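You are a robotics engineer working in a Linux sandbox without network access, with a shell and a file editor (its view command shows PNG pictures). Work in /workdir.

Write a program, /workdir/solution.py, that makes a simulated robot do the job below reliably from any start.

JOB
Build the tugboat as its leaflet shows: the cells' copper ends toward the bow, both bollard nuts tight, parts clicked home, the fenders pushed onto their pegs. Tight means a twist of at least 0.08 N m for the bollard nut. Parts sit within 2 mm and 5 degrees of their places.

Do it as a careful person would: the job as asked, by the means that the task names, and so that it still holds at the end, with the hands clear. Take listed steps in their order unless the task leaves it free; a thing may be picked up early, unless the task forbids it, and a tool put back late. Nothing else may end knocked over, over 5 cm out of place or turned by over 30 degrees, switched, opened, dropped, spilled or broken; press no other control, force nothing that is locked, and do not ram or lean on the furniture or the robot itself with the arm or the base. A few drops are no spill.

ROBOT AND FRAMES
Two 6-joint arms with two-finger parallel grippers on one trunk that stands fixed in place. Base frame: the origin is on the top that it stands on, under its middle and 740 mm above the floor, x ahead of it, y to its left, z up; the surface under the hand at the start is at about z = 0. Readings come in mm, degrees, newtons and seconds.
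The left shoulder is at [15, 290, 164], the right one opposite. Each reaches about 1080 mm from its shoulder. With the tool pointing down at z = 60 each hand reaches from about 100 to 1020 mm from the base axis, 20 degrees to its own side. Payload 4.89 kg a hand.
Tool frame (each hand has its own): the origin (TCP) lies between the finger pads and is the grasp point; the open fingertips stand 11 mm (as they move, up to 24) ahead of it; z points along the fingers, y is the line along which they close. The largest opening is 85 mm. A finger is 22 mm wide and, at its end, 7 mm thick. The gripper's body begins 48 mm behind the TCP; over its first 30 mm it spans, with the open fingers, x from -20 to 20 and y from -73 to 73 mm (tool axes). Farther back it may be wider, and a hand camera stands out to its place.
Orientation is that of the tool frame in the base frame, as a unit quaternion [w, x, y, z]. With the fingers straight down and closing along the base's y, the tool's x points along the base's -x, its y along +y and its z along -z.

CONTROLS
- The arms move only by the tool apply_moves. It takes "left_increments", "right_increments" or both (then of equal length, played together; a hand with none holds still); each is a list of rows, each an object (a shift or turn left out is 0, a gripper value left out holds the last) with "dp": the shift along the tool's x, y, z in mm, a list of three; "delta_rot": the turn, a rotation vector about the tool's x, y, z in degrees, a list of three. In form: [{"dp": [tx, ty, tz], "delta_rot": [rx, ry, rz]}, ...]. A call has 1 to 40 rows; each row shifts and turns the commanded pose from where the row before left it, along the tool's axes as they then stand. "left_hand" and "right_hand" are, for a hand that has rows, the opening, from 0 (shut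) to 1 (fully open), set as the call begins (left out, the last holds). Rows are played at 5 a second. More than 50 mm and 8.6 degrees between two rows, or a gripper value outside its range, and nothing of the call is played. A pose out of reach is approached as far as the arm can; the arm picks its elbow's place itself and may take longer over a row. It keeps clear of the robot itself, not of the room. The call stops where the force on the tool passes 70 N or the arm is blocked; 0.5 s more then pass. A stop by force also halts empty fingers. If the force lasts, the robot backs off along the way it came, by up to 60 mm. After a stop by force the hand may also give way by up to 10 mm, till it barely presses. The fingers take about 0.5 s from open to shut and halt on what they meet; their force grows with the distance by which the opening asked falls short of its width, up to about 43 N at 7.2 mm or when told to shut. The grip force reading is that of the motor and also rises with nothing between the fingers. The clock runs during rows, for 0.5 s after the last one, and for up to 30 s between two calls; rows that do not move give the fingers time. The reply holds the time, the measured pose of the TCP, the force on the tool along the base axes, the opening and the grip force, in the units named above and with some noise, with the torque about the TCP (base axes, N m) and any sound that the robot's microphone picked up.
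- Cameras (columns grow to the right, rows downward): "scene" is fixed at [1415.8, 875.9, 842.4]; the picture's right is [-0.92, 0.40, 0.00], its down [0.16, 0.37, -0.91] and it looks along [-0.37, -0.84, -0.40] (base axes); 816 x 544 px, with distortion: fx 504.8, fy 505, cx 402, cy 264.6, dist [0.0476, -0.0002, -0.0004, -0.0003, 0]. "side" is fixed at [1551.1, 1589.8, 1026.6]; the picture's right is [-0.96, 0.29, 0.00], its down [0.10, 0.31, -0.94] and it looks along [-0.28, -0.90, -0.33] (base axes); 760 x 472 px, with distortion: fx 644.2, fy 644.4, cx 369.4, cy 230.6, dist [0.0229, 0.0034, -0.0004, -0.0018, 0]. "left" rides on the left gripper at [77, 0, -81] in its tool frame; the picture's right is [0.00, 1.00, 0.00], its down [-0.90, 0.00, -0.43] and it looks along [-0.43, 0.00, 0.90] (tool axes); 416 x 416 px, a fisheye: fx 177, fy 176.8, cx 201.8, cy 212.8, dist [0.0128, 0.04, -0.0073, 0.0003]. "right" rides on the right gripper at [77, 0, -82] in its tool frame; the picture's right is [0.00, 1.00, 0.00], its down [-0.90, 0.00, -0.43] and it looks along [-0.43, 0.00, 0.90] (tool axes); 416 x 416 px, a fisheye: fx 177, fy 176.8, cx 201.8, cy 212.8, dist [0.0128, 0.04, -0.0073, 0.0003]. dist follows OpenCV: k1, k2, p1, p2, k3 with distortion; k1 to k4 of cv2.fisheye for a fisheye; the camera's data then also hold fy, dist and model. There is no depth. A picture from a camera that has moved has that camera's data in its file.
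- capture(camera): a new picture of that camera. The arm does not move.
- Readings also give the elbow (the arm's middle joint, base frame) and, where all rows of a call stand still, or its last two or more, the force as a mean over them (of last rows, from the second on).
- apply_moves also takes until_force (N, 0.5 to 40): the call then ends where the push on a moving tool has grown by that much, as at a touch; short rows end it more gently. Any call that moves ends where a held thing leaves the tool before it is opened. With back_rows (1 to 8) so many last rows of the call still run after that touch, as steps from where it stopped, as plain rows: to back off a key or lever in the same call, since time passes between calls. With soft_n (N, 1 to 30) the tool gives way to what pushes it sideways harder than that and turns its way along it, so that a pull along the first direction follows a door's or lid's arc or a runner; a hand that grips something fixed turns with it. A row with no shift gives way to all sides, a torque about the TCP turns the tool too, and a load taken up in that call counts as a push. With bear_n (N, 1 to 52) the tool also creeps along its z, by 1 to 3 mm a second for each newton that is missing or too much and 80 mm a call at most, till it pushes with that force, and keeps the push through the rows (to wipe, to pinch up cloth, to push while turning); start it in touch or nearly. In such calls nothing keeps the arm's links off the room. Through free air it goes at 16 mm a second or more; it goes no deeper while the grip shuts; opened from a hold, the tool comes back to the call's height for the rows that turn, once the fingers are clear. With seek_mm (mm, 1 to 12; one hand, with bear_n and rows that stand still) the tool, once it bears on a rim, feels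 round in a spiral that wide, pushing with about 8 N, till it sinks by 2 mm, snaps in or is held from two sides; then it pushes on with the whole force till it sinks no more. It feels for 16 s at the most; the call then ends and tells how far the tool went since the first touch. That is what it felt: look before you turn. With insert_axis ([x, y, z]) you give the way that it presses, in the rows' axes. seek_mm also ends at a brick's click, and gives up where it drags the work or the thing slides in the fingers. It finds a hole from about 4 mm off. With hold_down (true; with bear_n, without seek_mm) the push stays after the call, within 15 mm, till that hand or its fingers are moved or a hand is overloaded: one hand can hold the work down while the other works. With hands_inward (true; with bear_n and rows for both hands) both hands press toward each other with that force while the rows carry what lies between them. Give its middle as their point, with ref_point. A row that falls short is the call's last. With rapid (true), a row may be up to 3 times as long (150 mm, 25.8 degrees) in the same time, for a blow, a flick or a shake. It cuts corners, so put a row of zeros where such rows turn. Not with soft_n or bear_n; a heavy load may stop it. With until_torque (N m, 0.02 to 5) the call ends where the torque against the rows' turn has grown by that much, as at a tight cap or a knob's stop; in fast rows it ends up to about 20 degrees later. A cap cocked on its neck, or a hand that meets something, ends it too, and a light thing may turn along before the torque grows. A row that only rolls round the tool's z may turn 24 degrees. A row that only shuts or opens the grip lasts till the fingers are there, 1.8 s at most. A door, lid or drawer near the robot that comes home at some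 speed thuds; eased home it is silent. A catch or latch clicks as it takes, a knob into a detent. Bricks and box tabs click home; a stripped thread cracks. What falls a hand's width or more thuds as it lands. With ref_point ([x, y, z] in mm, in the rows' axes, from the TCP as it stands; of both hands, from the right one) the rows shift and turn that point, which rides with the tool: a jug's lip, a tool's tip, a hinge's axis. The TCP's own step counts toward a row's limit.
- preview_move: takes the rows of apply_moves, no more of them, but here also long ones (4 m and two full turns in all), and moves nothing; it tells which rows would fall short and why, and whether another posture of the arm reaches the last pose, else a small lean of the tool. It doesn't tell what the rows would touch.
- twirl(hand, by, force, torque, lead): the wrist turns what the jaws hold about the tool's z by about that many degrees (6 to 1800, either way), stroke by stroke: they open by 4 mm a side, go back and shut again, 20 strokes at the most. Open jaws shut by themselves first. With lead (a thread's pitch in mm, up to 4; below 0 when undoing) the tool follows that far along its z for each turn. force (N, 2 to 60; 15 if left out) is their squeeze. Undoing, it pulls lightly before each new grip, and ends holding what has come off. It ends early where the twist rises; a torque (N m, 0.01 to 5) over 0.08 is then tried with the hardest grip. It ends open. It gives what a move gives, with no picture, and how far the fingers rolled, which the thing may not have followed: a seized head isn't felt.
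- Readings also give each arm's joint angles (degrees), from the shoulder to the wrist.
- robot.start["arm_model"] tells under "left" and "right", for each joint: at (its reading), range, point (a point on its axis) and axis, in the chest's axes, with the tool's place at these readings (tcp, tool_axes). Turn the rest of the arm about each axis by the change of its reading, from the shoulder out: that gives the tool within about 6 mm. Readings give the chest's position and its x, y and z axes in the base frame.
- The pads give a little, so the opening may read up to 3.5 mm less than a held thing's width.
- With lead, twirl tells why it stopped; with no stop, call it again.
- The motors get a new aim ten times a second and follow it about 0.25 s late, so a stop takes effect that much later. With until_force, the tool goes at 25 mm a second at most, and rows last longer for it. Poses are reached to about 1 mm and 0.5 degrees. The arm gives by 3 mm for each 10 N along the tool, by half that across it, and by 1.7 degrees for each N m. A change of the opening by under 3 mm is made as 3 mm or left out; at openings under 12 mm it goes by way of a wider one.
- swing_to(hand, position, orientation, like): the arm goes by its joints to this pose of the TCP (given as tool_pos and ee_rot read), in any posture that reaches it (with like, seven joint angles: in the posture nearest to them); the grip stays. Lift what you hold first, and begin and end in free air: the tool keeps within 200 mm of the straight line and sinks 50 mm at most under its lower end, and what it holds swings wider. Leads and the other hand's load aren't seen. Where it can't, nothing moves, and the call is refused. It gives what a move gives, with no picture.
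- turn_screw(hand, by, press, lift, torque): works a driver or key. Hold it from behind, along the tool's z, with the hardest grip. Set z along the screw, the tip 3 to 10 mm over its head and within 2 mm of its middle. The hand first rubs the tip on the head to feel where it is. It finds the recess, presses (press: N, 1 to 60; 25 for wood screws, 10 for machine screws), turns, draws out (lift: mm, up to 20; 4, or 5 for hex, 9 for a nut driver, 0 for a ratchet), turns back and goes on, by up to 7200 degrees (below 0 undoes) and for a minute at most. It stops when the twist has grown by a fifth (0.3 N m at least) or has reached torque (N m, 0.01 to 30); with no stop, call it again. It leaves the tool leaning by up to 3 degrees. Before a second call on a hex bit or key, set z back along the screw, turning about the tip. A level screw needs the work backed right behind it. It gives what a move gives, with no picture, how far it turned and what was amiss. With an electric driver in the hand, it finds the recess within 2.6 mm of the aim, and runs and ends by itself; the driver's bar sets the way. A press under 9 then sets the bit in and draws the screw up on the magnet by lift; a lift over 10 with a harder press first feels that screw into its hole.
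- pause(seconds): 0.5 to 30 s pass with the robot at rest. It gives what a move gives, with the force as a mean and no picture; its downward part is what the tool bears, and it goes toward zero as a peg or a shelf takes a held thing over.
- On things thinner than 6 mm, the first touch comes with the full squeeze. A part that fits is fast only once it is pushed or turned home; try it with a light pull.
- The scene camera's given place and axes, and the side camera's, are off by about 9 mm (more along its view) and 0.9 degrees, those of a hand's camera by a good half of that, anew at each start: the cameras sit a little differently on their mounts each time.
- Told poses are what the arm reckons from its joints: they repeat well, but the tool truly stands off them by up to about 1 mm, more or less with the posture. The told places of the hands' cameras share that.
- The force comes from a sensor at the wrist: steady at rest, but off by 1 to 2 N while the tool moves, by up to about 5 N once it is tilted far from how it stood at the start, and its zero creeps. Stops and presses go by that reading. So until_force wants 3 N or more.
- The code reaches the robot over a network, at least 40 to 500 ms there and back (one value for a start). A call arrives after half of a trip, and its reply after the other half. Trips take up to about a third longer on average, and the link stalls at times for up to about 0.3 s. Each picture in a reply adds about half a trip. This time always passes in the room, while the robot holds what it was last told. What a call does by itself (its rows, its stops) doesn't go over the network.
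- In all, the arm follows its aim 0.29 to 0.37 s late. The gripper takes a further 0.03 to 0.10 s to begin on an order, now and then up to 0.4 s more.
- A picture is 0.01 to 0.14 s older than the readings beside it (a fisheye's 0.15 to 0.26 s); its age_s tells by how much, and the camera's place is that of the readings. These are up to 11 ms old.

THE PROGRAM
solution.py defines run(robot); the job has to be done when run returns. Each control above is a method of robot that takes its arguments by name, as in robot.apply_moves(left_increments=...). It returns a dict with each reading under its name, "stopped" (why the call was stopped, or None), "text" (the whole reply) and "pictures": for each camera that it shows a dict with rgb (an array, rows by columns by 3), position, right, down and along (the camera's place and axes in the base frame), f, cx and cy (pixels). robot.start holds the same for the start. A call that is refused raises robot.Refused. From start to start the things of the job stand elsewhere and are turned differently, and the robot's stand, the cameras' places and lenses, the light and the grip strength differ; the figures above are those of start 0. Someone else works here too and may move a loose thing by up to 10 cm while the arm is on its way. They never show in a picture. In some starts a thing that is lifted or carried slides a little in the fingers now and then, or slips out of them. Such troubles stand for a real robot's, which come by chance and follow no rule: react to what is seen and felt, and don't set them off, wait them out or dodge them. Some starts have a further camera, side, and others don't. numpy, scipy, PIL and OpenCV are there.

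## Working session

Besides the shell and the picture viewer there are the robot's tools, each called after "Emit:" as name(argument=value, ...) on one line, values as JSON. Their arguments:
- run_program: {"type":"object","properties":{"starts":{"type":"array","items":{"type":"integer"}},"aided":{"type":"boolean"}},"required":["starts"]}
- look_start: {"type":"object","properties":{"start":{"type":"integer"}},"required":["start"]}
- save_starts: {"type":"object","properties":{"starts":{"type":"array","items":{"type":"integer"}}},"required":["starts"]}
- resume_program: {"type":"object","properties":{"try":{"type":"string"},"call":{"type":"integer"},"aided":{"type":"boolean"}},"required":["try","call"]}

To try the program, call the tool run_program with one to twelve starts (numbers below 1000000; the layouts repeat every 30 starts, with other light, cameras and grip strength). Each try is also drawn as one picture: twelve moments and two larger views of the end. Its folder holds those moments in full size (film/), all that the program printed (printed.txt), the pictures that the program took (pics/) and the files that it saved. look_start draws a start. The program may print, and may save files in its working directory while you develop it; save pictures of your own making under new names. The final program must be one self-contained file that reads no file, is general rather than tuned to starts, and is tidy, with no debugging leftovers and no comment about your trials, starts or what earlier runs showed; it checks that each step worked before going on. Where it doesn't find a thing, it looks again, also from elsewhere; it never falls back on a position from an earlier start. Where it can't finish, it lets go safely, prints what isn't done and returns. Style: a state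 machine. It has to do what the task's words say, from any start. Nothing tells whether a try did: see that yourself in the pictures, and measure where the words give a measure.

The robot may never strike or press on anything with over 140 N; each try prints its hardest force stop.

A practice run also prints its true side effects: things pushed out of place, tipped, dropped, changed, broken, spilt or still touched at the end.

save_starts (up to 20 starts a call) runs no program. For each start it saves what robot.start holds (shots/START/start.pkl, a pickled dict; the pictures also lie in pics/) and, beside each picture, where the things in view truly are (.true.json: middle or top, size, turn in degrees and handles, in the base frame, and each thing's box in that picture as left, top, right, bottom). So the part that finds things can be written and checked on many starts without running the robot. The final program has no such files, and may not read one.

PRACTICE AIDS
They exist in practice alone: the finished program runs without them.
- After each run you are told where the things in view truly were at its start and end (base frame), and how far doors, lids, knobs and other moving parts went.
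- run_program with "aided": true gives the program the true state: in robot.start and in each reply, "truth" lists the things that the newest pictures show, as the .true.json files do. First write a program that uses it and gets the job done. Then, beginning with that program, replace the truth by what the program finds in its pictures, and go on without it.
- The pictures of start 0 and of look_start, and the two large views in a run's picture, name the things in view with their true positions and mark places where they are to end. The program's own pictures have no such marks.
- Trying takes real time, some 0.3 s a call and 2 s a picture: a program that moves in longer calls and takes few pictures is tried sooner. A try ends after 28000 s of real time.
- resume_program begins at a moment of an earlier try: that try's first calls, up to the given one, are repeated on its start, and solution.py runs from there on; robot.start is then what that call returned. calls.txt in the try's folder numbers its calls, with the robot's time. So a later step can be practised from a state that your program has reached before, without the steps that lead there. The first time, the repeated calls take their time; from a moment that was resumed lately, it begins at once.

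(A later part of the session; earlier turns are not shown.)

```bash
cd /workdir && cat src/50_arm.py src/60_shop.py
```

```text
# ---------------------------------------------------------------------------------------------
# The arms
# ---------------------------------------------------------------------------------------------

UPPER_ARM, FOREARM, WRIST_LINK, WRIST_BACK, SIDESTEP = 425.0, 392.0, 100.0, 242.0, 134.0
GIVE = 0.27
DOWN = turn(EY, 180)
HAND_BALLS = np.array([(0, 0, -190, 42), (0, 0, -150, 42), (0, 0, -110, 45), (75, 0, -102, 28),
                       (-40, 0, -100, 27), (0, 40, -75, 36), (0, -40, -75, 36), (0, 0, -10, 40)], float)


class Trouble(Exception):
    """A step did not go as it should."""


class Slipped(Trouble):
    """A hand has lost what it held."""


class Strayed(Trouble):
    """The boat is not where it was."""


def stance(point, yaw, tilt=0.0, seen_at=(0, 0, 0)):
    """A pose of the tool that has a point at a place of its own frame. Tilt lowers the camera."""
    return shift(*point) @ turn(EZ, yaw) @ turn(EY, -tilt) @ DOWN @ shift(*-np.array(seen_at, float))


def slant(tool):
    return angle(tool[:3, 2], -EZ)


def way_in(tool):
    """The steepest way down that keeps to the plane of the pads."""
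    return unit(tool[2, 1] * tool[:3, 1] - EZ)


def gap(shape, pose, others, limit):
    """How far a placed shape is from other (shape, pose) pairs, if that is under the limit."""
    least, corners = limit, carry(pose, shape.corners)
    low, high = corners.min(0) - limit, corners.max(0) + limit
    for other, place in others:
        theirs = carry(place, other.corners)
        if (theirs.min(0) < high).all() and (theirs.max(0) > low).all():
            points = carry(inverse(pose) @ place, other.cloud)
            near = ((points > shape.corners.min(0) - limit) & (points < shape.corners.max(0) + limit)).all(1)
            least = min(least, shape.distance(points[near]).min(initial=limit))
            near = ((corners > theirs.min(0) - limit) & (corners < theirs.max(0) + limit)).all(1)
            least = min(least, other.distance(carry(inverse(place), corners[near])).min(initial=limit))
    return least


class Hand:
    """One arm with its gripper and camera, and its latest readings."""

    def __init__(self, name, side, start):
        self.name, self.side, self.camera = name, side, Camera()
        self.base = np.add(start["arm_model"][name]["point"][0], start["chest position"])
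        self.load = self.grasp = self.seen = None
        self.read(start)

    def read(self, reply):
        w, *xyz = reply[f"{self.name}_ee_rot"]
        self.pose = shift(*reply[f"{self.name}_tool_pos"])
        self.pose[:3, :3] = Rotation.from_quat([*xyz, w]).as_matrix()
        self.opening = reply[f"{self.name}_grip_width"]
        self.force = np.array(reply[f"{self.name}_contact_force"])

    def posture(self, tool, spare=8.0):
        """The wrist's roll and balls that cover the arm at a pose, or None where it has no reach to spare."""
        wrist = tool[:3, 3] - WRIST_BACK * tool[:3, 2] - self.base
        if np.hypot(*wrist[:2]) < 2 * SIDESTEP:
            return None
        swing = np.arctan2(wrist[1], wrist[0]) + self.side * np.arcsin(SIDESTEP / np.hypot(*wrist[:2]))
        ahead, left = np.array([np.cos(swing), np.sin(swing), 0]), np.array([-np.sin(swing), np.cos(swing), 0])
        link = np.cross(tool[:3, 2], left)
        knuckle = wrist - WRIST_LINK * unit(link)
        reach = np.hypot(knuckle @ ahead, knuckle[2])
        if np.linalg.norm(link) < 0.45 or not 200 < reach < UPPER_ARM + FOREARM - spare:
            return None
        lift = np.arctan2(knuckle[2], knuckle @ ahead) + np.arccos(
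            (reach ** 2 + UPPER_ARM ** 2 - FOREARM ** 2) / (2 * reach * UPPER_ARM))
        elbow, inward = UPPER_ARM * (np.cos(lift) * ahead + np.sin(lift) * EZ), -self.side * SIDESTEP * left
        limbs = ((0.7 * inward, 1.18 * inward, 66, 3), (1.03 * inward, 1.03 * inward + elbow, 66, 18),
                 (1.1 * inward + elbow, elbow, 58, 3), (elbow, knuckle - inward, 40, 10),
                 (knuckle - 1.1 * inward, knuckle + 0.1 * inward, 48, 5),
                 (1.1 * knuckle - 0.1 * wrist, 1.1 * wrist - 0.1 * knuckle, 47, 4))
        balls = [np.linspace([*(self.base + a), r], [*(self.base + b), r], n) for a, b, r, n in limbs]
        balls.append(np.column_stack([carry(tool, HAND_BALLS[:, :3]), HAND_BALLS[:, 3]]))
        return heading([-tool[:3, 0] @ link, -tool[:3, 1] @ link]), np.concatenate(balls)

    def line(self, start, goal, step, turning=8.0):
        """Poses on the straight way between two, rolled the way that the wrist's range allows."""
        swing = unit(np.cross(start[:3, 2], goal[:3, 2])) * angle(start[:3, 2], goal[:3, 2])
        twist = spin(inverse(turn(swing, 1) @ start) @ goal)[2]

        def at(share):
            pose = turn(swing, share) @ start @ turn(EZ, twist * share)
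            pose[:3, 3] = start[:3, 3] + share * (goal - start)[:3, 3]
            return pose

        rolls = [posture[0] for posture in map(self.posture, map(at, np.linspace(0, 1, 5))) if posture]
        if rolls:
            twist += np.unwrap(rolls, period=360)[-1] - rolls[-1]
        count = max(np.linalg.norm((goal - start)[:3, 3]) / step, np.hypot(np.linalg.norm(swing), twist) / turning)
        return [at(share) for share in np.linspace(0, 1, int(count) + 2)[1:]]


class Body:
    """The robot's moves, and the room that they need."""

    def __init__(self, robot):
        self.robot = robot
        self.left, self.right = Hand("left", 1, robot.start), Hand("right", -1, robot.start)
        self.hands = self.left, self.right
        self.clicked = False

    def other(self, hand):
        return self.right if hand is self.left else self.left

    def note(self, reply):
        for hand in self.hands:
            hand.read(reply)
        self.clicked |= any(sound in str(reply.get("heard")) for sound in ("snap", "click"))
        for hand in self.hands:
            if hand.load and ("left the tool" in (reply["stopped"] or "") or hand.opening < 0.7 * hand.grasp.width):
                raise Slipped(f"the {hand.load.kind.name} slipped out of the fingers")
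        return reply["stopped"]

    def play(self, hand, path, opening=None, **options):
        """Lead a hand through poses. Returns why it was stopped, or None."""
        steps = [inverse(a) @ b for a, b in zip([hand.pose] + path, path)]
        rows = [{"dp": np.round(s[:3, 3], 4).tolist(), "delta_rot": np.round(spin(s), 4).tolist()} for s in steps]
        if opening is not None:
            options[f"{hand.name}_hand"] = float(np.clip(opening / WIDEST, 0, 1))
        for first in range(0, len(rows), 40):
            options[f"{hand.name}_increments"] = rows[first:first + 40]
            stopped = self.note(self.robot.apply_moves(**options))
            if stopped:
                return stopped
        return None

    def still(self, hand, rows=1, opening=None, **options):
        return self.play(hand, [hand.pose] * rows, opening, **options)

    def go(self, hand, path, opening=None):
        stopped = self.play(hand, path + path[-1:], opening)
        if stopped or np.linalg.norm((hand.pose - path[-1])[:3, 3]) > 20:
            raise Trouble(stopped or f"the {hand.name} hand fell short")

    def settle(self, hand, goal, within=0.3):
        """Get to a nearby pose as exactly as the arm can."""
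        for _ in range(4):
            if np.linalg.norm((hand.pose - goal)[:3, 3]) < within and abs(spin(inverse(goal) @ hand.pose)).max() < 0.4:
                break
            self.go(hand, hand.line(hand.pose, goal, 15))

    def lift(self, hand, by):
        """Draw a hand straight up, also from where it bears on something."""
        goal = raised(hand.pose, by)
        for _ in range(2):
            if goal[2, 3] - hand.pose[2, 3] > 3:
                self.play(hand, hand.line(hand.pose, goal, 8) + [goal])

    def feel(self, hand, goal, force=4.0):
        """Go slowly toward a pose. Returns whether something was met on the way."""
        return bool(self.play(hand, hand.line(hand.pose, goal, 4, 2), until_force=force))

    def bear(self, hand, way, force, rows=7, **options):
        """Push a way with a force."""
        axis = np.round(way @ hand.pose[:3, :3], 4).tolist()
        return self.still(hand, rows, bear_n=force, insert_axis=axis, **options)

    def ease(self, hand, way, zero):
        """Take a push off again, so that the arm doesn't spring when the fingers open."""
        for _ in range(3):
            push = (zero - hand.force) @ way
            if push > 6:
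                goal = shift(*-GIVE * push * way) @ hand.pose
                self.play(hand, hand.line(hand.pose, goal, 4) + [goal])

    def snap(self, hand):
        picture = self.robot.capture(camera=hand.name)["pictures"][hand.name]
        return View(picture, hand.camera, hand.pose, hand.opening)

# ---------------------------------------------------------------------------------------------
# What is known to be on the bench, and getting about over it
# ---------------------------------------------------------------------------------------------

CRUISE, FARTHEST_ACROSS = 62.0, 270.0
LENS = (77, 0, -81)


def from_board(points):
    """How far points of the leaflet's frame are from its board."""
    local = carry(turn(EY, 30), points - (-77.5, 0, 135))
    return np.linalg.norm(np.maximum(np.abs(local) - (3, 210, 150), 0), axis=1)


class Shop(Body):
    """The robot among the things that it has seen."""

    def __init__(self, robot):
        super().__init__(robot)
        self.boat = None
        self.fixtures = {}
        self.loose = []

    def others(self, *without):
        things = [self.boat, *self.fixtures.values(), *self.loose]
        return [thing.placed for thing in things if thing and thing not in without]

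    def arm_gap(self, hand, tool, caution=1.0, slid=0.0):
        """How far the arm, but for the fingers, keeps from the leaflet slid so far. Minus infinity out of reach."""
        posture = hand.posture(tool, 10 + 35 * caution)
        if posture is None or abs(posture[0]) > 175 - 10 * caution or hand.side * tool[1, 3] < -FARTHEST_ACROSS:
            return -np.inf
        if LEAFLET not in self.fixtures:
            return np.inf
        centres, radii = posture[1][:, :3], posture[1][:, 3]
        arm = slice(-len(HAND_BALLS))
        by_boat = np.linalg.norm((centres - self.boat.pose[:3, 3])[:, :2], axis=1) < 120
        if (centres[:, 2] - radii < np.where(by_boat, self.boat.kind.shape.corners[:, 2].max() + 25, 60))[arm].any():
            return -np.inf
        return (from_board(carry(inverse(self.fixtures[LEAFLET].pose), centres) - slid * EY) - radii)[:-1].min()

    def apart(self, hand, tool, theirs):
        """How far the arms keep from each other with their tools at these poses."""
        postures = hand.posture(tool), self.other(hand).posture(theirs)
        if None in postures:
            return np.inf
        (_, a), (_, b) = postures
        return (cdist(a[:, :3], b[:, :3]) - a[:, 3:] - b[:, 3]).min()

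    def free_way(self, hand, start, goal, opening):
        """The corners of a way up, across and down to a pose, or None. A part is carried as low as can be."""
        shapes = [(gripper(round(opening)), np.eye(4))] + ([hand.load.placed] if hand.load else [])
        floor, others = CRUISE * (np.linalg.norm((goal - start)[:2, 3]) > 70 and not hand.load), self.others()
        allowed = min(5.0, *(self.arm_gap(hand, tool, 0) - 3 for tool in (start, goal)))

        def clear(tool):
            return (self.arm_gap(hand, tool, 0.1) > allowed and self.apart(hand, tool, self.other(hand).pose) > 8
                    and all(carry(tool @ place, shape.corners)[:, 2].min() > floor
                            and gap(shape, tool @ place, others, 14) > 12 for shape, place in shapes))

        for level in min(start[2, 3], goal[2, 3]) + np.arange(0, 450, 15):
            up, over = (raised(pose, max(level - pose[2, 3], 0)) for pose in (start, goal))
            if clear(up) and clear(over) and all(map(clear, hand.line(up, over, 30))):
                return [up, over, goal]
        return None

    def travel(self, hand, goal, opening=None):
        """Go to a pose by a free way, if need be by way of the hand's own side of the bench."""
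        wide = hand.opening if opening is None else opening
        ways = [self.free_way(hand, hand.pose, goal, wide)]
        if None in ways:
            via = stance((470, hand.side * 220, 300), 0)
            ways = [self.free_way(hand, hand.pose, via, wide), self.free_way(hand, via, goal, wide)]
        if None in ways:
            raise Trouble(f"no free way for the {hand.name} hand")
        step = 30 if hand.load else 45
        for up, over, end in ways:
            if up[2, 3] > hand.pose[2, 3] + 1:
                self.go(hand, hand.line(hand.pose, up, step))
            down = [over] + hand.line(over, end, step) if over[2, 3] > end[2, 3] + 1 else []
            self.go(hand, hand.line(hand.pose, over, step) + down, opening)

    def home(self, hand, slid=0.0):
        """The arm's room and the pose as far to its own side as the leaflet allows, also when slid so far."""
        homes = [stance((x, hand.side * y, z), 0) for x, y, z in (
            (480, 500, 300), (500, 440, 380), (520, 390, 460), (540, 350, 520), (520, 310, 540))]
        rooms = [min(self.arm_gap(hand, home), self.arm_gap(hand, home, slid=slid), 25) for home in homes]
        return max(rooms), homes[np.argmax(rooms)]

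    def park(self, hand, slid=0.0):
        _, home = self.home(hand, slid)
        if np.linalg.norm((hand.pose - home)[:3, 3]) > 10:
            self.travel(hand, home)

    def vantage(self, hand, point, tool, others):
        """A pose to look at a point from: the one given, or that leant or raised to where there is room."""
        leans = [turn(EZ, 0)] + [turn(axis, by) for by in (10, 20, 30)
                                 for axis in (-EY, hand.side * EX, unit(hand.side * EX - EY))]
        for height, lean in itertools.product((0, 30, 70), leans):
            leant = shift(*point + height * EZ) @ lean @ shift(*-point) @ tool
            eye = carry(leant, LENS)
            if self.arm_gap(hand, leant) > 10 and gap(gripper(WIDEST), leant, self.others(), 14) > 12 and (
                    sight(eye, unit(point - eye)[None], others)[0][0] > np.linalg.norm(point - eye) - 8):
                return leant
        return None

    def look(self, hand, aims, past=()):
        """Pictures from such poses as there is room for, with a free sight past some things.

        An aim holds the arguments of stance.
        """
        self.park(self.other(hand))
        views = []
        for aim in aims:
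            tool = self.vantage(hand, np.array(aim[0], float), stance(*aim), past)
            if tool is not None:
                self.travel(hand, tool, WIDEST)
                views.append(self.snap(hand))
        return views
```

```bash
cd /workdir && cat src/70_plan.py
```

```text
# ---------------------------------------------------------------------------------------------
# Choosing how to hold a part
# ---------------------------------------------------------------------------------------------

STEEPEST = 56.0
DETOUR, TURN_OVER = 14.0, 40.0
OPEN_TO_LEAVE = 6


@dataclass(eq=False)
class Grasp:
    """The tool's pose in a part's frame, the fingers' width on it and before, and its riskiness."""
    tool: np.ndarray
    width: int
    opening: int
    cost: float = 0.0


@functools.lru_cache(maxsize=None)
def grasps(kind):
    found = []
    for (point, axis, width), sign in itertools.product(kind.grips, (1, -1)):
        frame, across = shift(*point), np.roll(axis, 1)
        frame[:3, :3] = np.column_stack([np.cross(sign * axis, across), sign * axis, across])
        by_ends = kind.round and axis is EZ
        for degrees in np.arange(0, 15 if by_ends else 360, 7.5):
            turned = frame @ turn(EY, degrees)
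            for depth, aside, spare in itertools.product((3, 4.5, 7, 11), (0, 4, -4, 7, -7), (12, 6)):
                cost = 10 / depth + 0.04 * aside ** 2 + 0.5 * (12 - spare) + 3 * by_ends
                found.append(Grasp(turned @ shift(aside, 0, depth - tip_lead(width)), width, width + spare, cost))
    return found


def leaning(poses, options, most=STEEPEST):
    """The cost of the tool's lean, for each pose of a part and each grasp."""
    upward = np.array(poses)[:, 2, :3] @ np.array([grasp.tool[:3, 2] for grasp in options]).T
    degrees = np.degrees(np.arccos(np.clip(-upward, -1, 1)))
    return np.where(degrees <= most, 0.05 * degrees + 0.0015 * degrees ** 2, np.inf)


def lowest(poses, options):
    """How high the lowest fingertip corner stands, for each pose of a part and each grasp."""
    tips = np.array([[(x, y * (grasp.width / 2 + 4), tip_lead(grasp.width), 1) for x in (-11, 11) for y in (-1, 1)]
                     for grasp in options])
    return np.einsum("pi,gij,gkj->pgk", np.array(poses)[:, 2], [grasp.tool for grasp in options], tips, optimize=True).min(2)


def lack(room):
    """The cost of having so little room."""
    return np.where(room > -0.5, 1.5 * np.maximum(3 - room, 0) ** 2, np.inf)


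def fall(rests, options):
    """From how high a part has to be let go for the fingers to keep off the mat, and the cost."""
    height = np.maximum(3 - lowest(rests, options), 0)
    return height, np.where(height < 7.5, height, np.inf) + leaning(rests, options)


def detours(seat):
    """Each way to lay a part down, with the cost of the turns that it then still needs."""
    ups = [guise[2, :3] for guise in guises(seat.kind, seat.pose)]
    rests = [resting(seat.kind, down, 0) for down in seat.kind.downs]
    return [(DETOUR + TURN_OVER * round(min(angle(rest[2, :3], up) for up in ups) / 90), guises(seat.kind, rest))
            for rest in rests]


def outlook(seat, pose, floor):
    """For each grasp of a lying part, the least costs of taking it so, of then seating it and of laying it down."""
    options, poses = grasps(seat.kind), guises(seat.kind, pose)
    picks = (leaning(poses, options) + lack(lowest(poses, options) - floor)).min(0)
    direct = leaning(guises(seat.kind, seat.pose), options, seat.lean).min(0)
    later = np.min([cost + fall(rests, options)[1].min(0) for cost, rests in detours(seat)], axis=0)
    return picks + [grasp.cost for grasp in options], direct, later


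def sequels(seat, rest):
    """A few unlike grasps that best get a part on from the way that it lies."""
    picks, *onward = outlook(seat, rest, 0)
    costs, found = picks + np.minimum(*onward), {}
    for index in np.argsort(costs)[:np.count_nonzero(costs < costs.min() + 12)]:
        grasp = grasps(seat.kind)[index]
        found.setdefault(tuple(np.round(2 * grasp.tool[:3, :3]).ravel()), grasp)
    return list(found.values())[:4]


def squeeze(tool, width, opening, way, others):
    """The cost of the room that the hand lacks at a pose and on its way there."""
    room = min(3.0, carry(tool, gripper(width).corners)[:, 2].min())
    for wide, back in ((width, 0), (opening, 0), (opening, 12), (opening, 35)):
        if room > -0.5:
            room = min(room, gap(gripper(wide), shift(*-back * way) @ tool, others, 3))
    return float(lack(room))


class Planner(Shop):
    """Weighs hands, grasps and places against each other."""

    def __init__(self, robot):
        super().__init__(robot)
        self.shunned, self.known_backings = [], {}

    def strain(self, hand, tool):
        """The cost of a pose to an arm. Poses like one that led to trouble cost more."""
        room = self.arm_gap(hand, tool)
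        if room < 4:
            return np.inf
        failures = sum(who is hand and np.linalg.norm((tool - old)[:3, 3]) < 30
                       and np.linalg.norm(spin(inverse(old) @ tool)) < 25 for who, old in self.shunned)
        across = -hand.side * tool[1, 3]
        return max(0.0, 15 - room) + 0.004 * max(0.0, across) + 0.05 * max(0.0, across - 200) + 8 * failures

    def easiest(self, hand, grasp, poses, limit, hindrance, most=STEEPEST):
        """Of some poses of a part, the one at which a hand holds it most easily, with the cost."""
        leans, best = leaning(poses, [grasp], most)[:, 0], (np.inf, None)
        tools = [pose @ grasp.tool for pose in poses]
        costs = [lean + self.strain(hand, tool) if lean < limit else np.inf for lean, tool in zip(leans, tools)]
        for index in np.argsort(costs, kind="stable"):
            if costs[index] >= min(limit, best[0]) - 0.05:
                break
            cost = costs[index] + hindrance(poses[index], tools[index])
            if cost < min(limit, best[0]):
                best = cost, poses[index]
        return best

    def picking(self, hand, grasp, part, limit):
        others = self.others(part)

        def hindrance(pose, tool):
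            if gap(gripper(grasp.opening), tool, [part.placed], 2) < 1.5:
                return np.inf
            return squeeze(tool, grasp.width, grasp.opening, way_in(tool), others) + 12 * abs(tool[2, 1])

        return self.easiest(hand, grasp, guises(part.kind, part.pose), limit, hindrance)

    def seating(self, hand, grasp, seat, others, limit):
        way = self.boat.pose[:3, :3] @ seat.way

        def hindrance(pose, tool):
            cost = squeeze(tool, grasp.width, grasp.width + OPEN_TO_LEAVE, way, others)
            return cost + self.backing(hand, tool, seat)[0] if seat.kind is FENDER and cost < limit else cost

        return self.easiest(hand, grasp, guises(seat.kind, self.boat.pose @ seat.pose), limit, hindrance, seat.lean)

    def backings(self, helper, seat):
        """The poses in which a hand's shut fingers back the peg opposite a fender's, with their costs."""
        key = helper, seat, self.boat.pose.tobytes(), self.fixtures[LEAFLET].pose.tobytes()
        if key not in self.known_backings:
            peg = self.boat.pose @ shift(*seat.pose[:3, 3] * (1, 0, 1) + (PEG_END + 1) * seat.way - EZ)
            tips = gripper(0).corners[gripper(0).corners[:, 2] > tip_lead(0) - 11]
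            found = self.known_backings[key] = []
            for tilt, lean, roll in itertools.product((5, 15, 25), (-20, 0, 20, 40), (0, 90, 180, 270)):
                tool = turn(EY, helper.side * lean) @ stance((0, 0, 0), heading(-seat.way), tilt) @ turn(EZ, roll)
                out = carry(tool, tips) @ seat.way
                pose = peg @ tool @ shift(*-tips[out < out.min() + 0.3].mean(0))
                cost = self.strain(helper, pose) + 0.02 * (tilt + abs(lean))
                if cost < np.inf and gap(gripper(0), pose, self.others(*self.loose), 1) > 0:
                    found.append((cost + float(lack(gap(gripper(0), raised(pose, 25), self.others(), 3))), pose))
            found.sort(key=lambda backing: backing[0])
        return self.known_backings[key]

    def backing(self, hand, tool, seat):
        """The best pose for the other hand to back the boat in while a fender is pushed on, with its cost."""
        best = np.inf, None
        for cost, pose in self.backings(self.other(hand), seat):
            if cost < best[0]:
                room = min(self.apart(hand, tool, pose), self.apart(hand, raised(tool, 30), pose))
                cost += 0.5 * max(0.0, 25 - room)
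                best = (cost, pose) if room > 8 and cost < best[0] else best
        return best

    def free_spots(self, hand, near, others):
        """The roomiest places on the mat that a hand gets to easily."""
        ticks = [np.arange(-half - 6, half + 9, 6) for half in MAT_HALF]
        points = carry(self.fixtures[WORKMAT].pose, list(itertools.product(*ticks, [0.0])))
        free = np.abs(ground(points, others)[0] - MAT_TOP) < 0.7
        room = 6 * cv2.distanceTransform(free.reshape(len(ticks[0]), -1).astype(np.uint8), cv2.DIST_L2, 5).ravel()
        merit, spots = np.minimum(room, 60) - 0.04 * np.linalg.norm(points - near, axis=1), []
        merit[room < 20] = -np.inf
        while len(spots) < 4 and merit.max() > -np.inf:
            spot = points[merit.argmax()]
            merit[np.linalg.norm(points - spot, axis=1) < 45] = -np.inf
            if self.strain(hand, stance(spot + 30 * EZ, 0)) < 1:
                spots.append(spot)
        return spots

    def retaking(self, part, options):
        """The cost of taking a part that has been laid down, with the easiest of some grasps."""
        least = TURN_OVER - DETOUR
        for grasp, hand in itertools.product(options, self.hands):
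            least = min(least, self.picking(hand, grasp, part, least)[0])
        return least

    def laying(self, hand, grasp, seat, spots, others, limit, foresee=False):
        """The best place and way to lay a part down, so as to take it anew."""
        def hindrance(pose, tool):
            if gap(seat.kind.shape, raised(pose, 6), others, 5) < 4.5 or abs(tool[2, 1]) > 0.2:
                return np.inf
            cost = squeeze(tool, grasp.width, grasp.width + OPEN_TO_LEAVE, -EZ, others)
            if foresee and cost < np.inf:
                cost += self.retaking(Thing(seat.kind, raised(pose, -height)), options)
            return cost

        best = np.inf, None
        for cost, rests in sorted(detours(seat), key=lambda detour: detour[0]):
            heights, costs = (column[:, 0] for column in fall(rests, [grasp]))
            height, rest = heights[costs.argmin()], rests[costs.argmin()]
            options = sequels(seat, rest) if foresee else []
            for rank, spot in enumerate(spots):
                extra = cost + height + 0.3 * rank
                if cost + costs.min() + 0.3 * rank < min(limit, best[0]):
                    poses = [shift(*spot + height * EZ) @ turn(EZ, yaw) @ rest for yaw in range(0, 360, 30)]
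                    own, pose = self.easiest(hand, grasp, poses, min(limit, best[0]) - extra, hindrance)
                    best = best if pose is None else (extra + own, pose)
        return best

    def choose_grasp(self, part, seat):
        """The hand, the grasp and the part's matching pose that get it to its seat most easily, or None."""
        options, others = grasps(part.kind), self.others(part)
        around = part.middle + np.insert(circle((0, 0), 12, 8), 2, 0, axis=1)
        floor = min(carry(part.pose, part.kind.shape.corners)[:, 2].min(), ground(around, others)[0].min())
        picks, direct, later = outlook(seat, part.pose, floor)
        spots = {hand: self.free_spots(hand, part.middle, others) for hand in self.hands}
        hands = sorted(self.hands, key=lambda hand: -hand.side * part.middle[1])
        bounds, best, plan = np.concatenate([picks + direct, picks + later]), 150.0, None
        for index in np.argsort(bounds):
            if bounds[index] > best - 0.3:
                break
            grasp, onward = options[index % len(options)], bounds[index] - picks[index % len(options)]
            for hand in hands:
                cost, pose = self.picking(hand, grasp, part, best - grasp.cost - onward)
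                left = best - grasp.cost - cost
                if pose is not None:
                    cost += grasp.cost + (self.seating(hand, grasp, seat, others, left) if index < len(options) else
                                          self.laying(hand, grasp, seat, spots[hand], others, left))[0]
                if cost < best:
                    best, plan = cost, (hand, grasp, pose)
        return plan

    def way_out(self, part):
        """The level direction away from what stands closest to a part, or else toward the mat's middle."""
        shape, ticks = part.kind.shape, np.linspace(-1, 1, 31) * (part.kind.shape.radius + 25)
        points = part.middle + list(itertools.product(ticks, ticks, [0.0]))
        walls = points[ground(points, self.others(part))[0] > carry(part.pose, shape.corners)[:, 2].min() + 3]
        weights = (3 + np.maximum(shape.distance(carry(inverse(part.pose), walls)), 0)) ** -3.0
        inward = unit(self.fixtures[WORKMAT].pose[:3, 3] - part.middle)
        return unit((weights @ unit(part.middle - walls) + 1e-3 * inward) * (1, 1, 0))

    def nudging(self, part):
        """The hand, the pose and the stroke with which shut fingers get a part clear of what hems it in.

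        They push it from behind or, where there is no room for that, roll it by its top.
        """
        shape, others, out = part.kind.shape, self.others(part), heading(self.way_out(part))
        top = np.append(part.middle[:2], ground(part.middle[None], [part.placed])[0])
        best, plan = np.inf, None
        for swerve in (0, -40, 40, -80, 80):
            frame = shift(*top) @ turn(EZ, out + swerve)
            if gap(shape, shift(*12 * frame[:3, 0] + 2 * EZ) @ part.pose, others, 2) < 0 and swerve:
                continue
            x, y, z = carry(inverse(frame) @ part.pose, shape.cloud).T
            tries = [(0, roll, x[(abs(y) < 13) & (z > -sink - 1)].min() - half, sink, 22)
                     for roll, half in ((0, 13), (90, 10), (180, 13), (270, 10)) for sink in (6, 3.5)]
            tries += [(12, roll, -back, 0, 14 + 2 * back) for roll in (0, 180) for back in (4, 0, -3) if not swerve]
            for hand, tilt, (cost, roll, start, sink, stroke) in itertools.product(self.hands, (0, -15, 15), tries):
                tool = frame @ stance((start, 0, -sink), roll, tilt, (0, 0, tip_lead(0)))
                cost += 0.3 * abs(swerve) + 0.2 * (abs(tilt) - stroke) - sink + self.strain(hand, tool)
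                for share in (0, 1):
                    if cost < best:
                        cost += lack(gap(gripper(0), shift(*share * stroke * frame[:3, 0]) @ tool, others, 3))
                if cost < best:
                    best, plan = cost, (hand, tool, stroke * frame[:3, 0])
        if plan is None:
            raise Trouble(f"no way to take the {part.kind.name}")
        return plan
```

```bash
cd /workdir && cat src/30_view.py
```

```text
# ---------------------------------------------------------------------------------------------
# Pictures, and fitting shapes to them
# ---------------------------------------------------------------------------------------------

# How the paints look under neutral light. A colour is given by its redness, its yellowness and its
# brightness against the surroundings; a paint by streaks: share, both ends, spread of tint and light.
LOOKS = {
    MAT: [(0.85, (-0.14, 0.09, -0.05), (-0.16, 0.09, 0.05), 0.018, 0.12),
          (0.15, (-0.09, 0.16, -0.1), (-0.2, 0.08, -0.3), 0.03, 0.25)],
    BENCH: [(0.7, (-0.01, 0.04, -0.05), (-0.02, 0.02, 0.08), 0.017, 0.12),
            (0.3, (-0.02, 0, -0.05), (0.08, 0.17, 0), 0.025, 0.18)],
    WHITE: [(0.5, (0, 0.05, 0.2), (0, 0, 0.9), 0.025, 0.2),
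            (0.5, (0.06, 0.12, 0.3), (-0.05, 0.12, -0.3), 0.03, 0.2)],
    BLACK: [(0.6, (0.06, 0.07, -1.1), (0.02, 0.03, -0.5), 0.025, 0.35),
            (0.3, (-0.07, 0.08, -1.4), (-0.03, 0.07, -0.3), 0.08, 0.2),
            (0.15, (0.03, 0.05, -0.4), (0, 0.02, 0.5), 0.025, 0.3)],
    YELLOW: [(0.8, (0, 0.35, 0.3), (0.32, 1.11, -0.2), 0.045, 0.32),
             (0.2, (-0.02, 0.08, 0.6), (0, 0.35, 0.3), 0.04, 0.3)],
    RED: [(1, (0.33, 0.22, -0.1), (1.37, 0.66, -0.12), 0.04, 0.3)],
    GREEN: [(1, (-0.3, 0.15, -0.09), (-0.75, 0.22, -0.35), 0.055, 0.3)],
    COPPER: [(1, (0.08, 0.28, -0.1), (0.64, 0.92, -0.36), 0.057, 0.33)],
    TAN: [(0.3, (0, 0, 0.55), (0, 0.2, 0.25), 0.03, 0.2),
          (0.7, (-0.04, 0.17, 0.2), (0.35, 0.6, -0.05), 0.03, 0.25)],
    STEEL: [(0.4, (0, 0, 0.9), (0.05, 0.1, 0), 0.03, 0.25),
            (0.6, (-0.19, 0.09, -0.65), (0.03, 0.05, -0.2), 0.035, 0.25)],
    BLUE: [(1, (-0.03, -0.2, 0.3), (-0.5, -1.17, -0.54), 0.045, 0.35)],
    CREAM: [(1, (-0.01, 0.04, 0.7), (0.02, 0.22, -0.3), 0.04, 0.2)],
    GREY: [(1, (0.01, 0.02, 0.6), (0.02, 0.04, -0.2), 0.025, 0.25)],
    WOOD: [(1, (0.2, 0.2, 0.1), (0.9, 0.7, -0.2), 0.15, 0.35)],
}
MAT_TINT = np.array([0.95, 1.11, 0.94])
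COLOUR_AXES = (np.linspace(-1.5, 2.0, 141), np.linspace(-1.6, 1.3, 88), np.linspace(-1.8, 1.2, 16))


def streak(colours, start, end, tint, light):
    """The density, at these colours, of a paint that lies between two colours."""
    spread = np.array([tint, tint, light])
    way, off = np.subtract(end, start) / spread, (colours - start) / spread
    off = off - np.clip(off @ way / (way @ way), 0, 1)[:, None] * way
    return (1 + (off ** 2).sum(1) / 6) ** -4.5 / spread.prod() / (1 + np.linalg.norm(way) / 2.7)


@functools.lru_cache(maxsize=None)
def densities():
    """For each paint, how common each colour is on it."""
    grid = np.stack(np.meshgrid(*COLOUR_AXES, indexing="ij"), -1).reshape(-1, 3)
    table = np.full((NOTHING + 1, len(grid)), 0.02, np.float32)
    for paint, streaks in LOOKS.items():
        table[paint] += sum(share * streak(grid, *rest) for share, *rest in streaks)
    table[ANY], table[NOTHING] = table[WHITE:ANY].max(0), table[:ANY].mean(0)
    return table


def sample(image, uv):
    """Bilinear values of an image at any array of pixel places."""
    flat = np.asarray(uv, np.float32).reshape(-1, 2)
    count = len(flat)
    rows = np.resize(flat, (count // 1024 + 1, 1024, 2)) if count else np.zeros((1, 1, 2), np.float32)
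    values = cv2.remap(image, rows, None, cv2.INTER_LINEAR, borderMode=cv2.BORDER_REPLICATE)
    return values.reshape(-1, *image.shape[2:])[:count].reshape(*np.shape(uv)[:-1], *image.shape[2:])


def sureness(strength):
    return strength ** 2 / (strength ** 2 + 0.07 ** 2)


@dataclass(eq=False)
class Camera:
    """What has been learnt about a hand camera: how it sits on its mount, and its colour cast."""
    mount: np.ndarray = field(default_factory=lambda: np.eye(4))
    cast: np.ndarray = field(default_factory=lambda: np.ones(3))


class View:
    """A picture from a hand camera, with the place it was taken from."""

    FIELD = 63.0
    WAYS = 8

    def __init__(self, picture, camera, tool, opening):
        self.rgb = np.asarray(picture["rgb"], np.uint8)
        self.focal = np.array([picture["f"], picture["fy"]])
        self.centre = np.array([picture["cx"], picture["cy"]])
        self.bend = np.array(picture["dist"], float)
        self.told = shift(*picture["position"])
        axes = np.column_stack([picture[key] for key in ("right", "down", "along")])
        self.told[:3, :3] = Rotation.from_matrix(axes).as_matrix()
        self.camera, self.tool, self.opening = camera, tool, round(min(opening, WIDEST))
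        self.smooth = cv2.GaussianBlur(self.rgb.astype(np.float32), (0, 0), 0.6)
        self.level = cv2.GaussianBlur(self.smooth.mean(2), (0, 0), 2.0) + 25
        self.carried = [(gripper(self.opening, 0.5), tool)]
        self.layers, self.drawn = {}, None

    @property
    def pose(self):
        return self.told @ self.camera.mount

    @property
    def eye(self):
        return self.pose[:3, 3]

    def _bent(self, theta):
        k, t2 = self.bend, theta * theta
        return theta * (1 + t2 * (k[0] + t2 * (k[1] + t2 * (k[2] + t2 * k[3]))))

    def pixels(self, points):
        pose = self.pose
        local = (points - pose[:3, 3]) @ pose[:3, :3]
        out = np.maximum(np.hypot(local[..., 0], local[..., 1]), 1e-9)
        scale = self._bent(np.minimum(np.arctan2(out, local[..., 2]), 1.6)) / out
        return local[..., :2] * scale[..., None] * self.focal + self.centre

    def flow(self, points):
        """The pixels of points, and how these move with each axis of space."""
        uv = self.pixels(points + np.vstack([np.zeros(3), 0.2 * np.eye(3)])[:, None])
        return uv[0], ((uv[1:] - uv[0]) / 0.2).transpose(1, 2, 0)

    def shows(self, points):
        """Which points lie in the lens's field and are not behind the gripper."""
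        pose = self.pose
        inside = unit(points - pose[:3, 3]) @ pose[:3, 2] > np.cos(np.radians(self.FIELD))
        inside[inside] = ~hidden(points[inside], pose[:3, 3], *self.carried[0])
        return inside

    def features(self):
        """Redness, yellowness and brightness against the surroundings, for each pixel."""
        whiteness = np.clip((self.smooth.min(2, keepdims=True) - 215) / 35, 0, 1)
        rgb = self.smooth / (self.camera.cast.astype(np.float32) ** (1 - whiteness))
        grey = rgb.mean(2) + 8
        small = cv2.resize(np.minimum(grey, 255).astype(np.uint8), None, fx=0.25, fy=0.25)
        around = cv2.resize(cv2.medianBlur(small, 21), grey.shape[::-1])
        brightness = np.log(grey / np.maximum(around, 8)) + 0.35 * whiteness[..., 0] ** 2
        red, green, blue = rgb.transpose(2, 0, 1)
        return (red - green) / grey, ((red + green) / 2 - blue) / grey, brightness

    def colours(self):
        """Each pixel's column in the table of densities."""
        index = 0
        for values, axis in zip(self.features(), COLOUR_AXES):
            cell = np.clip(np.rint((values - axis[0]) / (axis[1] - axis[0])), 0, len(axis) - 1)
            index = index * len(axis) + cell.astype(np.int32)
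        return index.ravel()

    def ridges(self):
        """For each of a few directions and each pixel, how surely an edge is crossed there."""
        du, dv = (cv2.Sobel(self.smooth, cv2.CV_32F, *d, scale=0.125) for d in ((1, 0), (0, 1)))
        uu, uv, vv = ((a * b).sum(2) for a, b in ((du, du), (du, dv), (dv, dv)))
        maps = []
        for c, s in circle((0, 0), 1, 2 * self.WAYS)[:self.WAYS].astype(np.float32):
            over = np.maximum(c * c * uu + 2 * c * s * uv + s * s * vv, 0)
            steep = np.sqrt(over) - 0.8 * np.sqrt(np.maximum(uu + vv - over, 0))
            maps.append((255 * sureness(np.maximum(steep, 0) / self.level)).astype(np.uint8).ravel())
        return np.array(maps)

    def rays(self):
        """The directions, in the camera's frame, of every other pixel of every other row."""
        v, u = np.mgrid[:self.level.shape[0]:2, :self.level.shape[1]:2] + 0.5
        flat = (np.column_stack([u.ravel(), v.ravel()]) - self.centre) / self.focal
        thetas = np.linspace(0, 1.5, 100)
        theta = np.interp(np.linalg.norm(flat, axis=1), self._bent(thetas), thetas)[:, None]
        return np.hstack([unit(flat) * np.sin(theta), np.cos(theta)]).astype(np.float32)

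    def backdrop(self, others):
        """For each pixel, how far off the known (shape, pose) pairs are, and their paint."""
        others = [*others, *self.carried]
        keys = [(shape, (inverse(pose) @ self.pose).tobytes()) for shape, pose in others]
        if self.drawn is None or self.drawn[0] != keys:
            depths, paints = np.full(len(self.rays), np.inf, np.float32), np.full(len(self.rays), NOTHING, np.uint8)
            for key, (shape, pose) in zip(keys, others):
                if key not in self.layers:
                    depth, paint = sight(np.zeros(3), self.rays, [(shape, inverse(self.pose) @ pose)])
                    met = np.flatnonzero(np.isfinite(depth)).astype(np.int32)
                    self.layers[key] = met, depth[met].astype(np.float32), paint[met].astype(np.uint8)
                met, depth, paint = self.layers[key]
                first = depth < depths[met]
                depths[met[first]], paints[met[first]] = depth[first], paint[first]
            rows, columns = self.level.shape
            self.drawn = keys, *(a.reshape(rows // 2, columns // 2).repeat(2, 0).repeat(2, 1).ravel()
                                 for a in (depths, paints))
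        return self.drawn[1:]

    def sees(self, points, others):
        """Which points are shown and not behind any of the known things."""
        depths = self.backdrop(others)[0][self.cells(self.pixels(points))]
        return self.shows(points) & (depths > np.linalg.norm(points - self.eye, axis=1) - 4)

    def odds(self, paints, cells, others):
        """How much the pixels speak for these paints rather than for what is known to be there."""
        table, colours = densities(), self.colours[cells]
        otherwise = 0.7 * table[self.backdrop(others)[1][cells], colours] + 0.3 * table[NOTHING, colours]
        return np.log(np.minimum(table[paints, colours] / otherwise, 12) + 0.1)

    def cells(self, uv):
        """Flat indices of the nearest pixels."""
        rows, columns = self.level.shape
        whole = (uv + 0.5).astype(np.int32)
        return np.clip(whole[..., 1], 0, rows - 1) * columns + np.clip(whole[..., 0], 0, columns - 1)

    def find_edges(self, uv, across, reach):
        """How far along its normal the picture's edge lies from each pixel, and how sure that is."""
        steps = np.arange(-reach - 1.5, reach + 1.6, 0.5)
        places = uv[:, None] + across[:, None] * steps[:, None]
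        beside = np.column_stack([across[:, 1], -across[:, 0]])[:, None]
        left, middle, right = (sample(self.smooth, places + k * beside) for k in (-1, 0, 1))
        profile = (left + 2 * middle + right) / 4
        over = np.linalg.norm(profile[:, 4:] - profile[:, :-4], axis=-1) / 2
        steep = np.maximum(over - 0.3 * np.linalg.norm(right - left, axis=-1)[:, 2:-2], 0)
        peak = (steep[:, 1:-1] >= steep[:, :-2]) & (steep[:, 1:-1] > steep[:, 2:])
        strength = steep[:, 1:-1] / sample(self.level, uv)[:, None]
        merit = peak * np.sqrt(strength) * np.exp(-0.5 * (steps[3:-3] / (0.7 * reach)) ** 2)
        best, rows = merit.argmax(1), np.arange(len(uv))
        before, at, after = (steep[rows, best + k] for k in range(3))
        fine = 0.5 * (before - after) / np.minimum(before - 2 * at + after, -1e-6)
        return steps[best + 3] + 0.5 * np.clip(fine, -1, 1), peak[rows, best] * sureness(strength[rows, best])


def sight(eye, rays, others):
    """How far each ray goes before it meets one of some (shape, pose) pairs, and the paint there."""
    depths, paints = np.full(len(rays), np.inf), np.full(len(rays), NOTHING)
    for shape, pose in others:
        middle = carry(pose, shape.middle) - eye
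        near = np.flatnonzero(middle @ middle - np.maximum(rays @ middle, 0) ** 2 < shape.radius ** 2)
        if len(near):
            depth, paint = shape.cast(carry(inverse(pose), eye), rays[near] @ pose[:3, :3])
            first = depth < depths[near]
            depths[near[first]], paints[near[first]] = depth[first], paint[first]
    return depths, paints


def hidden(points, eye, shape, pose):
    return sight(eye, unit(points - eye), [(shape, pose)])[0] < np.linalg.norm(points - eye, axis=1) - 1.5


class Outline:
    """The edge points of a placed shape that a view shows."""

    def __init__(self, shape, pose, view, others=()):
        eye = carry(inverse(pose), view.eye)
        points, ways = shape.edges(eye)
        beside = np.cross(ways, unit(points - eye))
        both_sides = points + 0.45 * unit(beside) * np.array([1, -1])[:, None, None]
        depth, paints = (a.reshape(2, -1) for a in shape.cast(eye, unit(both_sides.reshape(-1, 3) - eye)))
        seen = depth.max(0) > np.linalg.norm(points - eye, axis=1) - 0.7
        seen &= np.linalg.norm(beside, axis=1) > 0.25
        seen[seen] = view.sees(carry(pose, points[seen]), others)
        self.index = np.flatnonzero(seen)
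        self.points = carry(pose, points[seen])
        self.uv, self.flow = view.flow(self.points)
        way = np.einsum("nij,nj->ni", self.flow, ways[seen] @ pose[:3, :3].T)
        self.length = np.linalg.norm(way, axis=1) * shape.spacing
        self.across = unit(way[:, ::-1] * (1, -1))
        self.contrast = paints[0, seen] != paints[1, seen]

    def equations(self, view, reach, about):
        """Rows, pixel errors and weights that tie a small motion about a point to the picture."""
        error, sure = view.find_edges(self.uv, self.across, reach)
        gradient = np.einsum("ni,nij->nj", self.across, self.flow)
        rows = np.hstack([gradient, np.radians(np.cross(self.points - about, gradient))])
        return rows, error, sure * np.where(self.contrast, 1.0, 0.35) / (1 + (error / (0.3 * reach)) ** 2)


def displaced(uv, flow, levers, steps):
    """The pixels of points after each of many small motions."""
    motion = np.concatenate([flow, np.radians(np.cross(levers[:, None], flow))], axis=2)
    moves = steps.astype(np.float32) @ motion.reshape(-1, 6).T.astype(np.float32)
    return uv.astype(np.float32) + moves.reshape(len(steps), -1, 2)


def scores(shape, pose, views, steps=np.zeros((1, 6)), others=()):
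    """How well the pictures bear out a shape after each small step, and the most they could."""
    about = carry(pose, shape.middle)
    total, most = np.zeros(len(steps)), 0.0
    for view in views:
        edge = Outline(shape, pose, view, others)
        cells = view.cells(displaced(edge.uv, edge.flow, edge.points - about, steps))
        way = np.rint(np.arctan2(edge.across[:, 1], edge.across[:, 0]) / np.pi * view.WAYS).astype(int)
        weight, bar = edge.length * np.where(edge.contrast, 1, 0.5), np.where(edge.contrast, 0.4, 0.25)
        total += (view.ridges[way % view.WAYS, cells] / np.float32(255) - bar) @ weight
        most += (1 - bar) @ weight

        eye = carry(inverse(pose), view.eye)
        skin = shape.skin[((eye - shape.skin[:, :3]) * shape.skin[:, 3:6]).sum(1) > 0]
        thinning = 1 + len(skin) // 400
        skin = skin[::thinning]
        points = carry(pose, skin[:, :3])
        seen = view.sees(points, others) & ~hidden(points, view.eye, shape, pose) & (skin[:, 7] != ANY)
        skin, points = skin[seen], points[seen]
        uv, flow = view.flow(points)
        normals = skin[:, 3:6] @ pose[:3, :3].T
        pixels = np.abs((np.cross(flow[:, 0], flow[:, 1]) * normals).sum(1)) * skin[:, 6] * thinning
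        cells = view.cells(displaced(uv, flow, points - about, steps))
        pixels *= min(0.1, 0.3 * edge.length.sum() / (pixels.sum() + 1))
        total += view.odds(skin[:, 7].astype(int), cells, others) @ pixels
        most += 2 * pixels[view.backdrop(others)[1][view.cells(uv)] != skin[:, 7]].sum()
    return total, most


def blotchiness(shape, pose, views, middle, reach, others):
    """How uneven the pictures' colours are within each face of a placed shape, and in the ground round it."""
    disc = np.array([uv for uv in itertools.product(np.linspace(-reach, reach, 64), repeat=2) if np.hypot(*uv) < reach])
    total = 0.0
    for view in views:
        sideways = unit(np.cross(middle - view.eye, view.pose[:3, 1]))
        points = middle + disc @ np.array([sideways, np.cross(unit(middle - view.eye), sideways)])
        points = points[view.shows(points)]
        uv, eye, rays = view.pixels(points), carry(inverse(pose), view.eye), unit(points - view.eye) @ pose[:3, :3]
        behind, labels = (layer[view.cells(uv)] for layer in view.backdrop(others))
        depths, labels = shape.cast(eye, rays)[0], labels.astype(int)
        met = depths < behind + 4
        labels[met] = NOTHING + 1 + shape.faces(eye + rays[met] * depths[met, None])
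        colours = np.log(sample(view.smooth, uv) + 15)
        colours += 6 * (colours - colours.mean(1, keepdims=True))
        means = np.column_stack([np.bincount(labels, channel) / np.bincount(labels).clip(1) for channel in colours.T])
        total += np.log(np.linalg.norm(colours - means[labels], axis=1).sum() + 1)
    return total


def fit(shape, pose, views, slack, others=(), reaches=(2.5, 2, 1.5), axes=np.eye(3)):
    """Draw a pose onto the pictures' edges. Slack is how far it may go along and about the axes."""
    frame = np.kron(np.eye(2), axes)
    prior = frame @ np.diag(3 / np.square(slack)) @ frame.T
    gone = np.zeros(6)
    for reach in reaches:
        about = carry(pose, shape.middle)
        normal, pull = prior.copy(), -prior @ gone
        for view in views:
            rows, error, weight = Outline(shape, pose, view, others).equations(view, reach, about)
            normal += (rows.T * weight) @ rows
            pull += rows.T @ (weight * error)
        step = np.linalg.solve(normal, pull)
        pose, gone = nudge(pose, step, about), gone + step
    return pose


def climb(shape, pose, views, spread, others=(), rounds=5, cost=None, axes=np.eye(3)):
    """Search round a pose, ever more finely, for the one that the pictures bear out best."""
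    dice = np.random.default_rng(0)
    for level in range(rounds):
        throws = dice.normal(size=(400, 6)) * (dice.random((400, 6)) < 0.7) * np.sign(spread)
        throws[0] = 0
        steps = (throws * spread * 0.65 ** level) @ np.kron(np.eye(2), axes.T)
        total, most = scores(shape, pose, views, steps, others)
        if cost:
            total = total - most * cost(pose, steps)
        best = np.argsort(-total)[:8]
        alike = best[(np.abs(throws[best] - throws[best[0]]) <= 1.5).all(1)]
        pose = nudge(pose, steps[alike].mean(0), carry(pose, shape.middle))
    return pose


def calibrate(shape, pose, views):
    """Correct a camera's mount from its views of a standing thing, and return that thing's pose."""
    camera, about = views[0].camera, carry(pose, shape.middle)
    slack = np.array([20, 20, 0.3, 0.02, 0.02, 10, 6, 6, 6, 1, 1, 1])
    marks = shape.corners[::20]
    seen = [climb(shape, pose, [view], [8, 8, 5, 1, 1, 1.5], rounds=7) for view in views]
    pixels = np.array([view.pixels(carry(place, marks)) for view, place in zip(views, seen)])

    def misses(step):
        camera.mount = nudge(np.eye(4), step[6:], np.zeros(3))
        points = carry(nudge(pose, step[:6], about), marks)
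        return np.append(np.array([view.pixels(points) for view in views]) - pixels, step / slack)

    gone = least_squares(misses, np.zeros(12), loss="soft_l1", x_scale=slack).x
    misses(gone)
    pose = nudge(pose, gone[:6], about)
    prior = np.diag(3 / slack ** 2)
    for reach in (4, 3, 2.5, 2, 2, 1.5, 1.5):
        about = carry(pose, shape.middle)
        normal, pull = prior.copy(), -prior @ gone
        for view in views:
            rows, error, weight = Outline(shape, pose, view).equations(view, reach, about)
            from_eye = rows[:, 3:] + np.radians(np.cross(about - view.eye, rows[:, :3]))
            rows = np.hstack([rows, -rows[:, :3] @ view.pose[:3, :3], -from_eye @ view.pose[:3, :3]])
            normal += (rows.T * weight) @ rows
            pull += rows.T @ (weight * error)
        step = np.linalg.solve(normal, pull)
        pose, gone = nudge(pose, step[:6], about), gone + step
        camera.mount = camera.mount @ nudge(np.eye(4), step[6:], np.zeros(3))
    return pose
```

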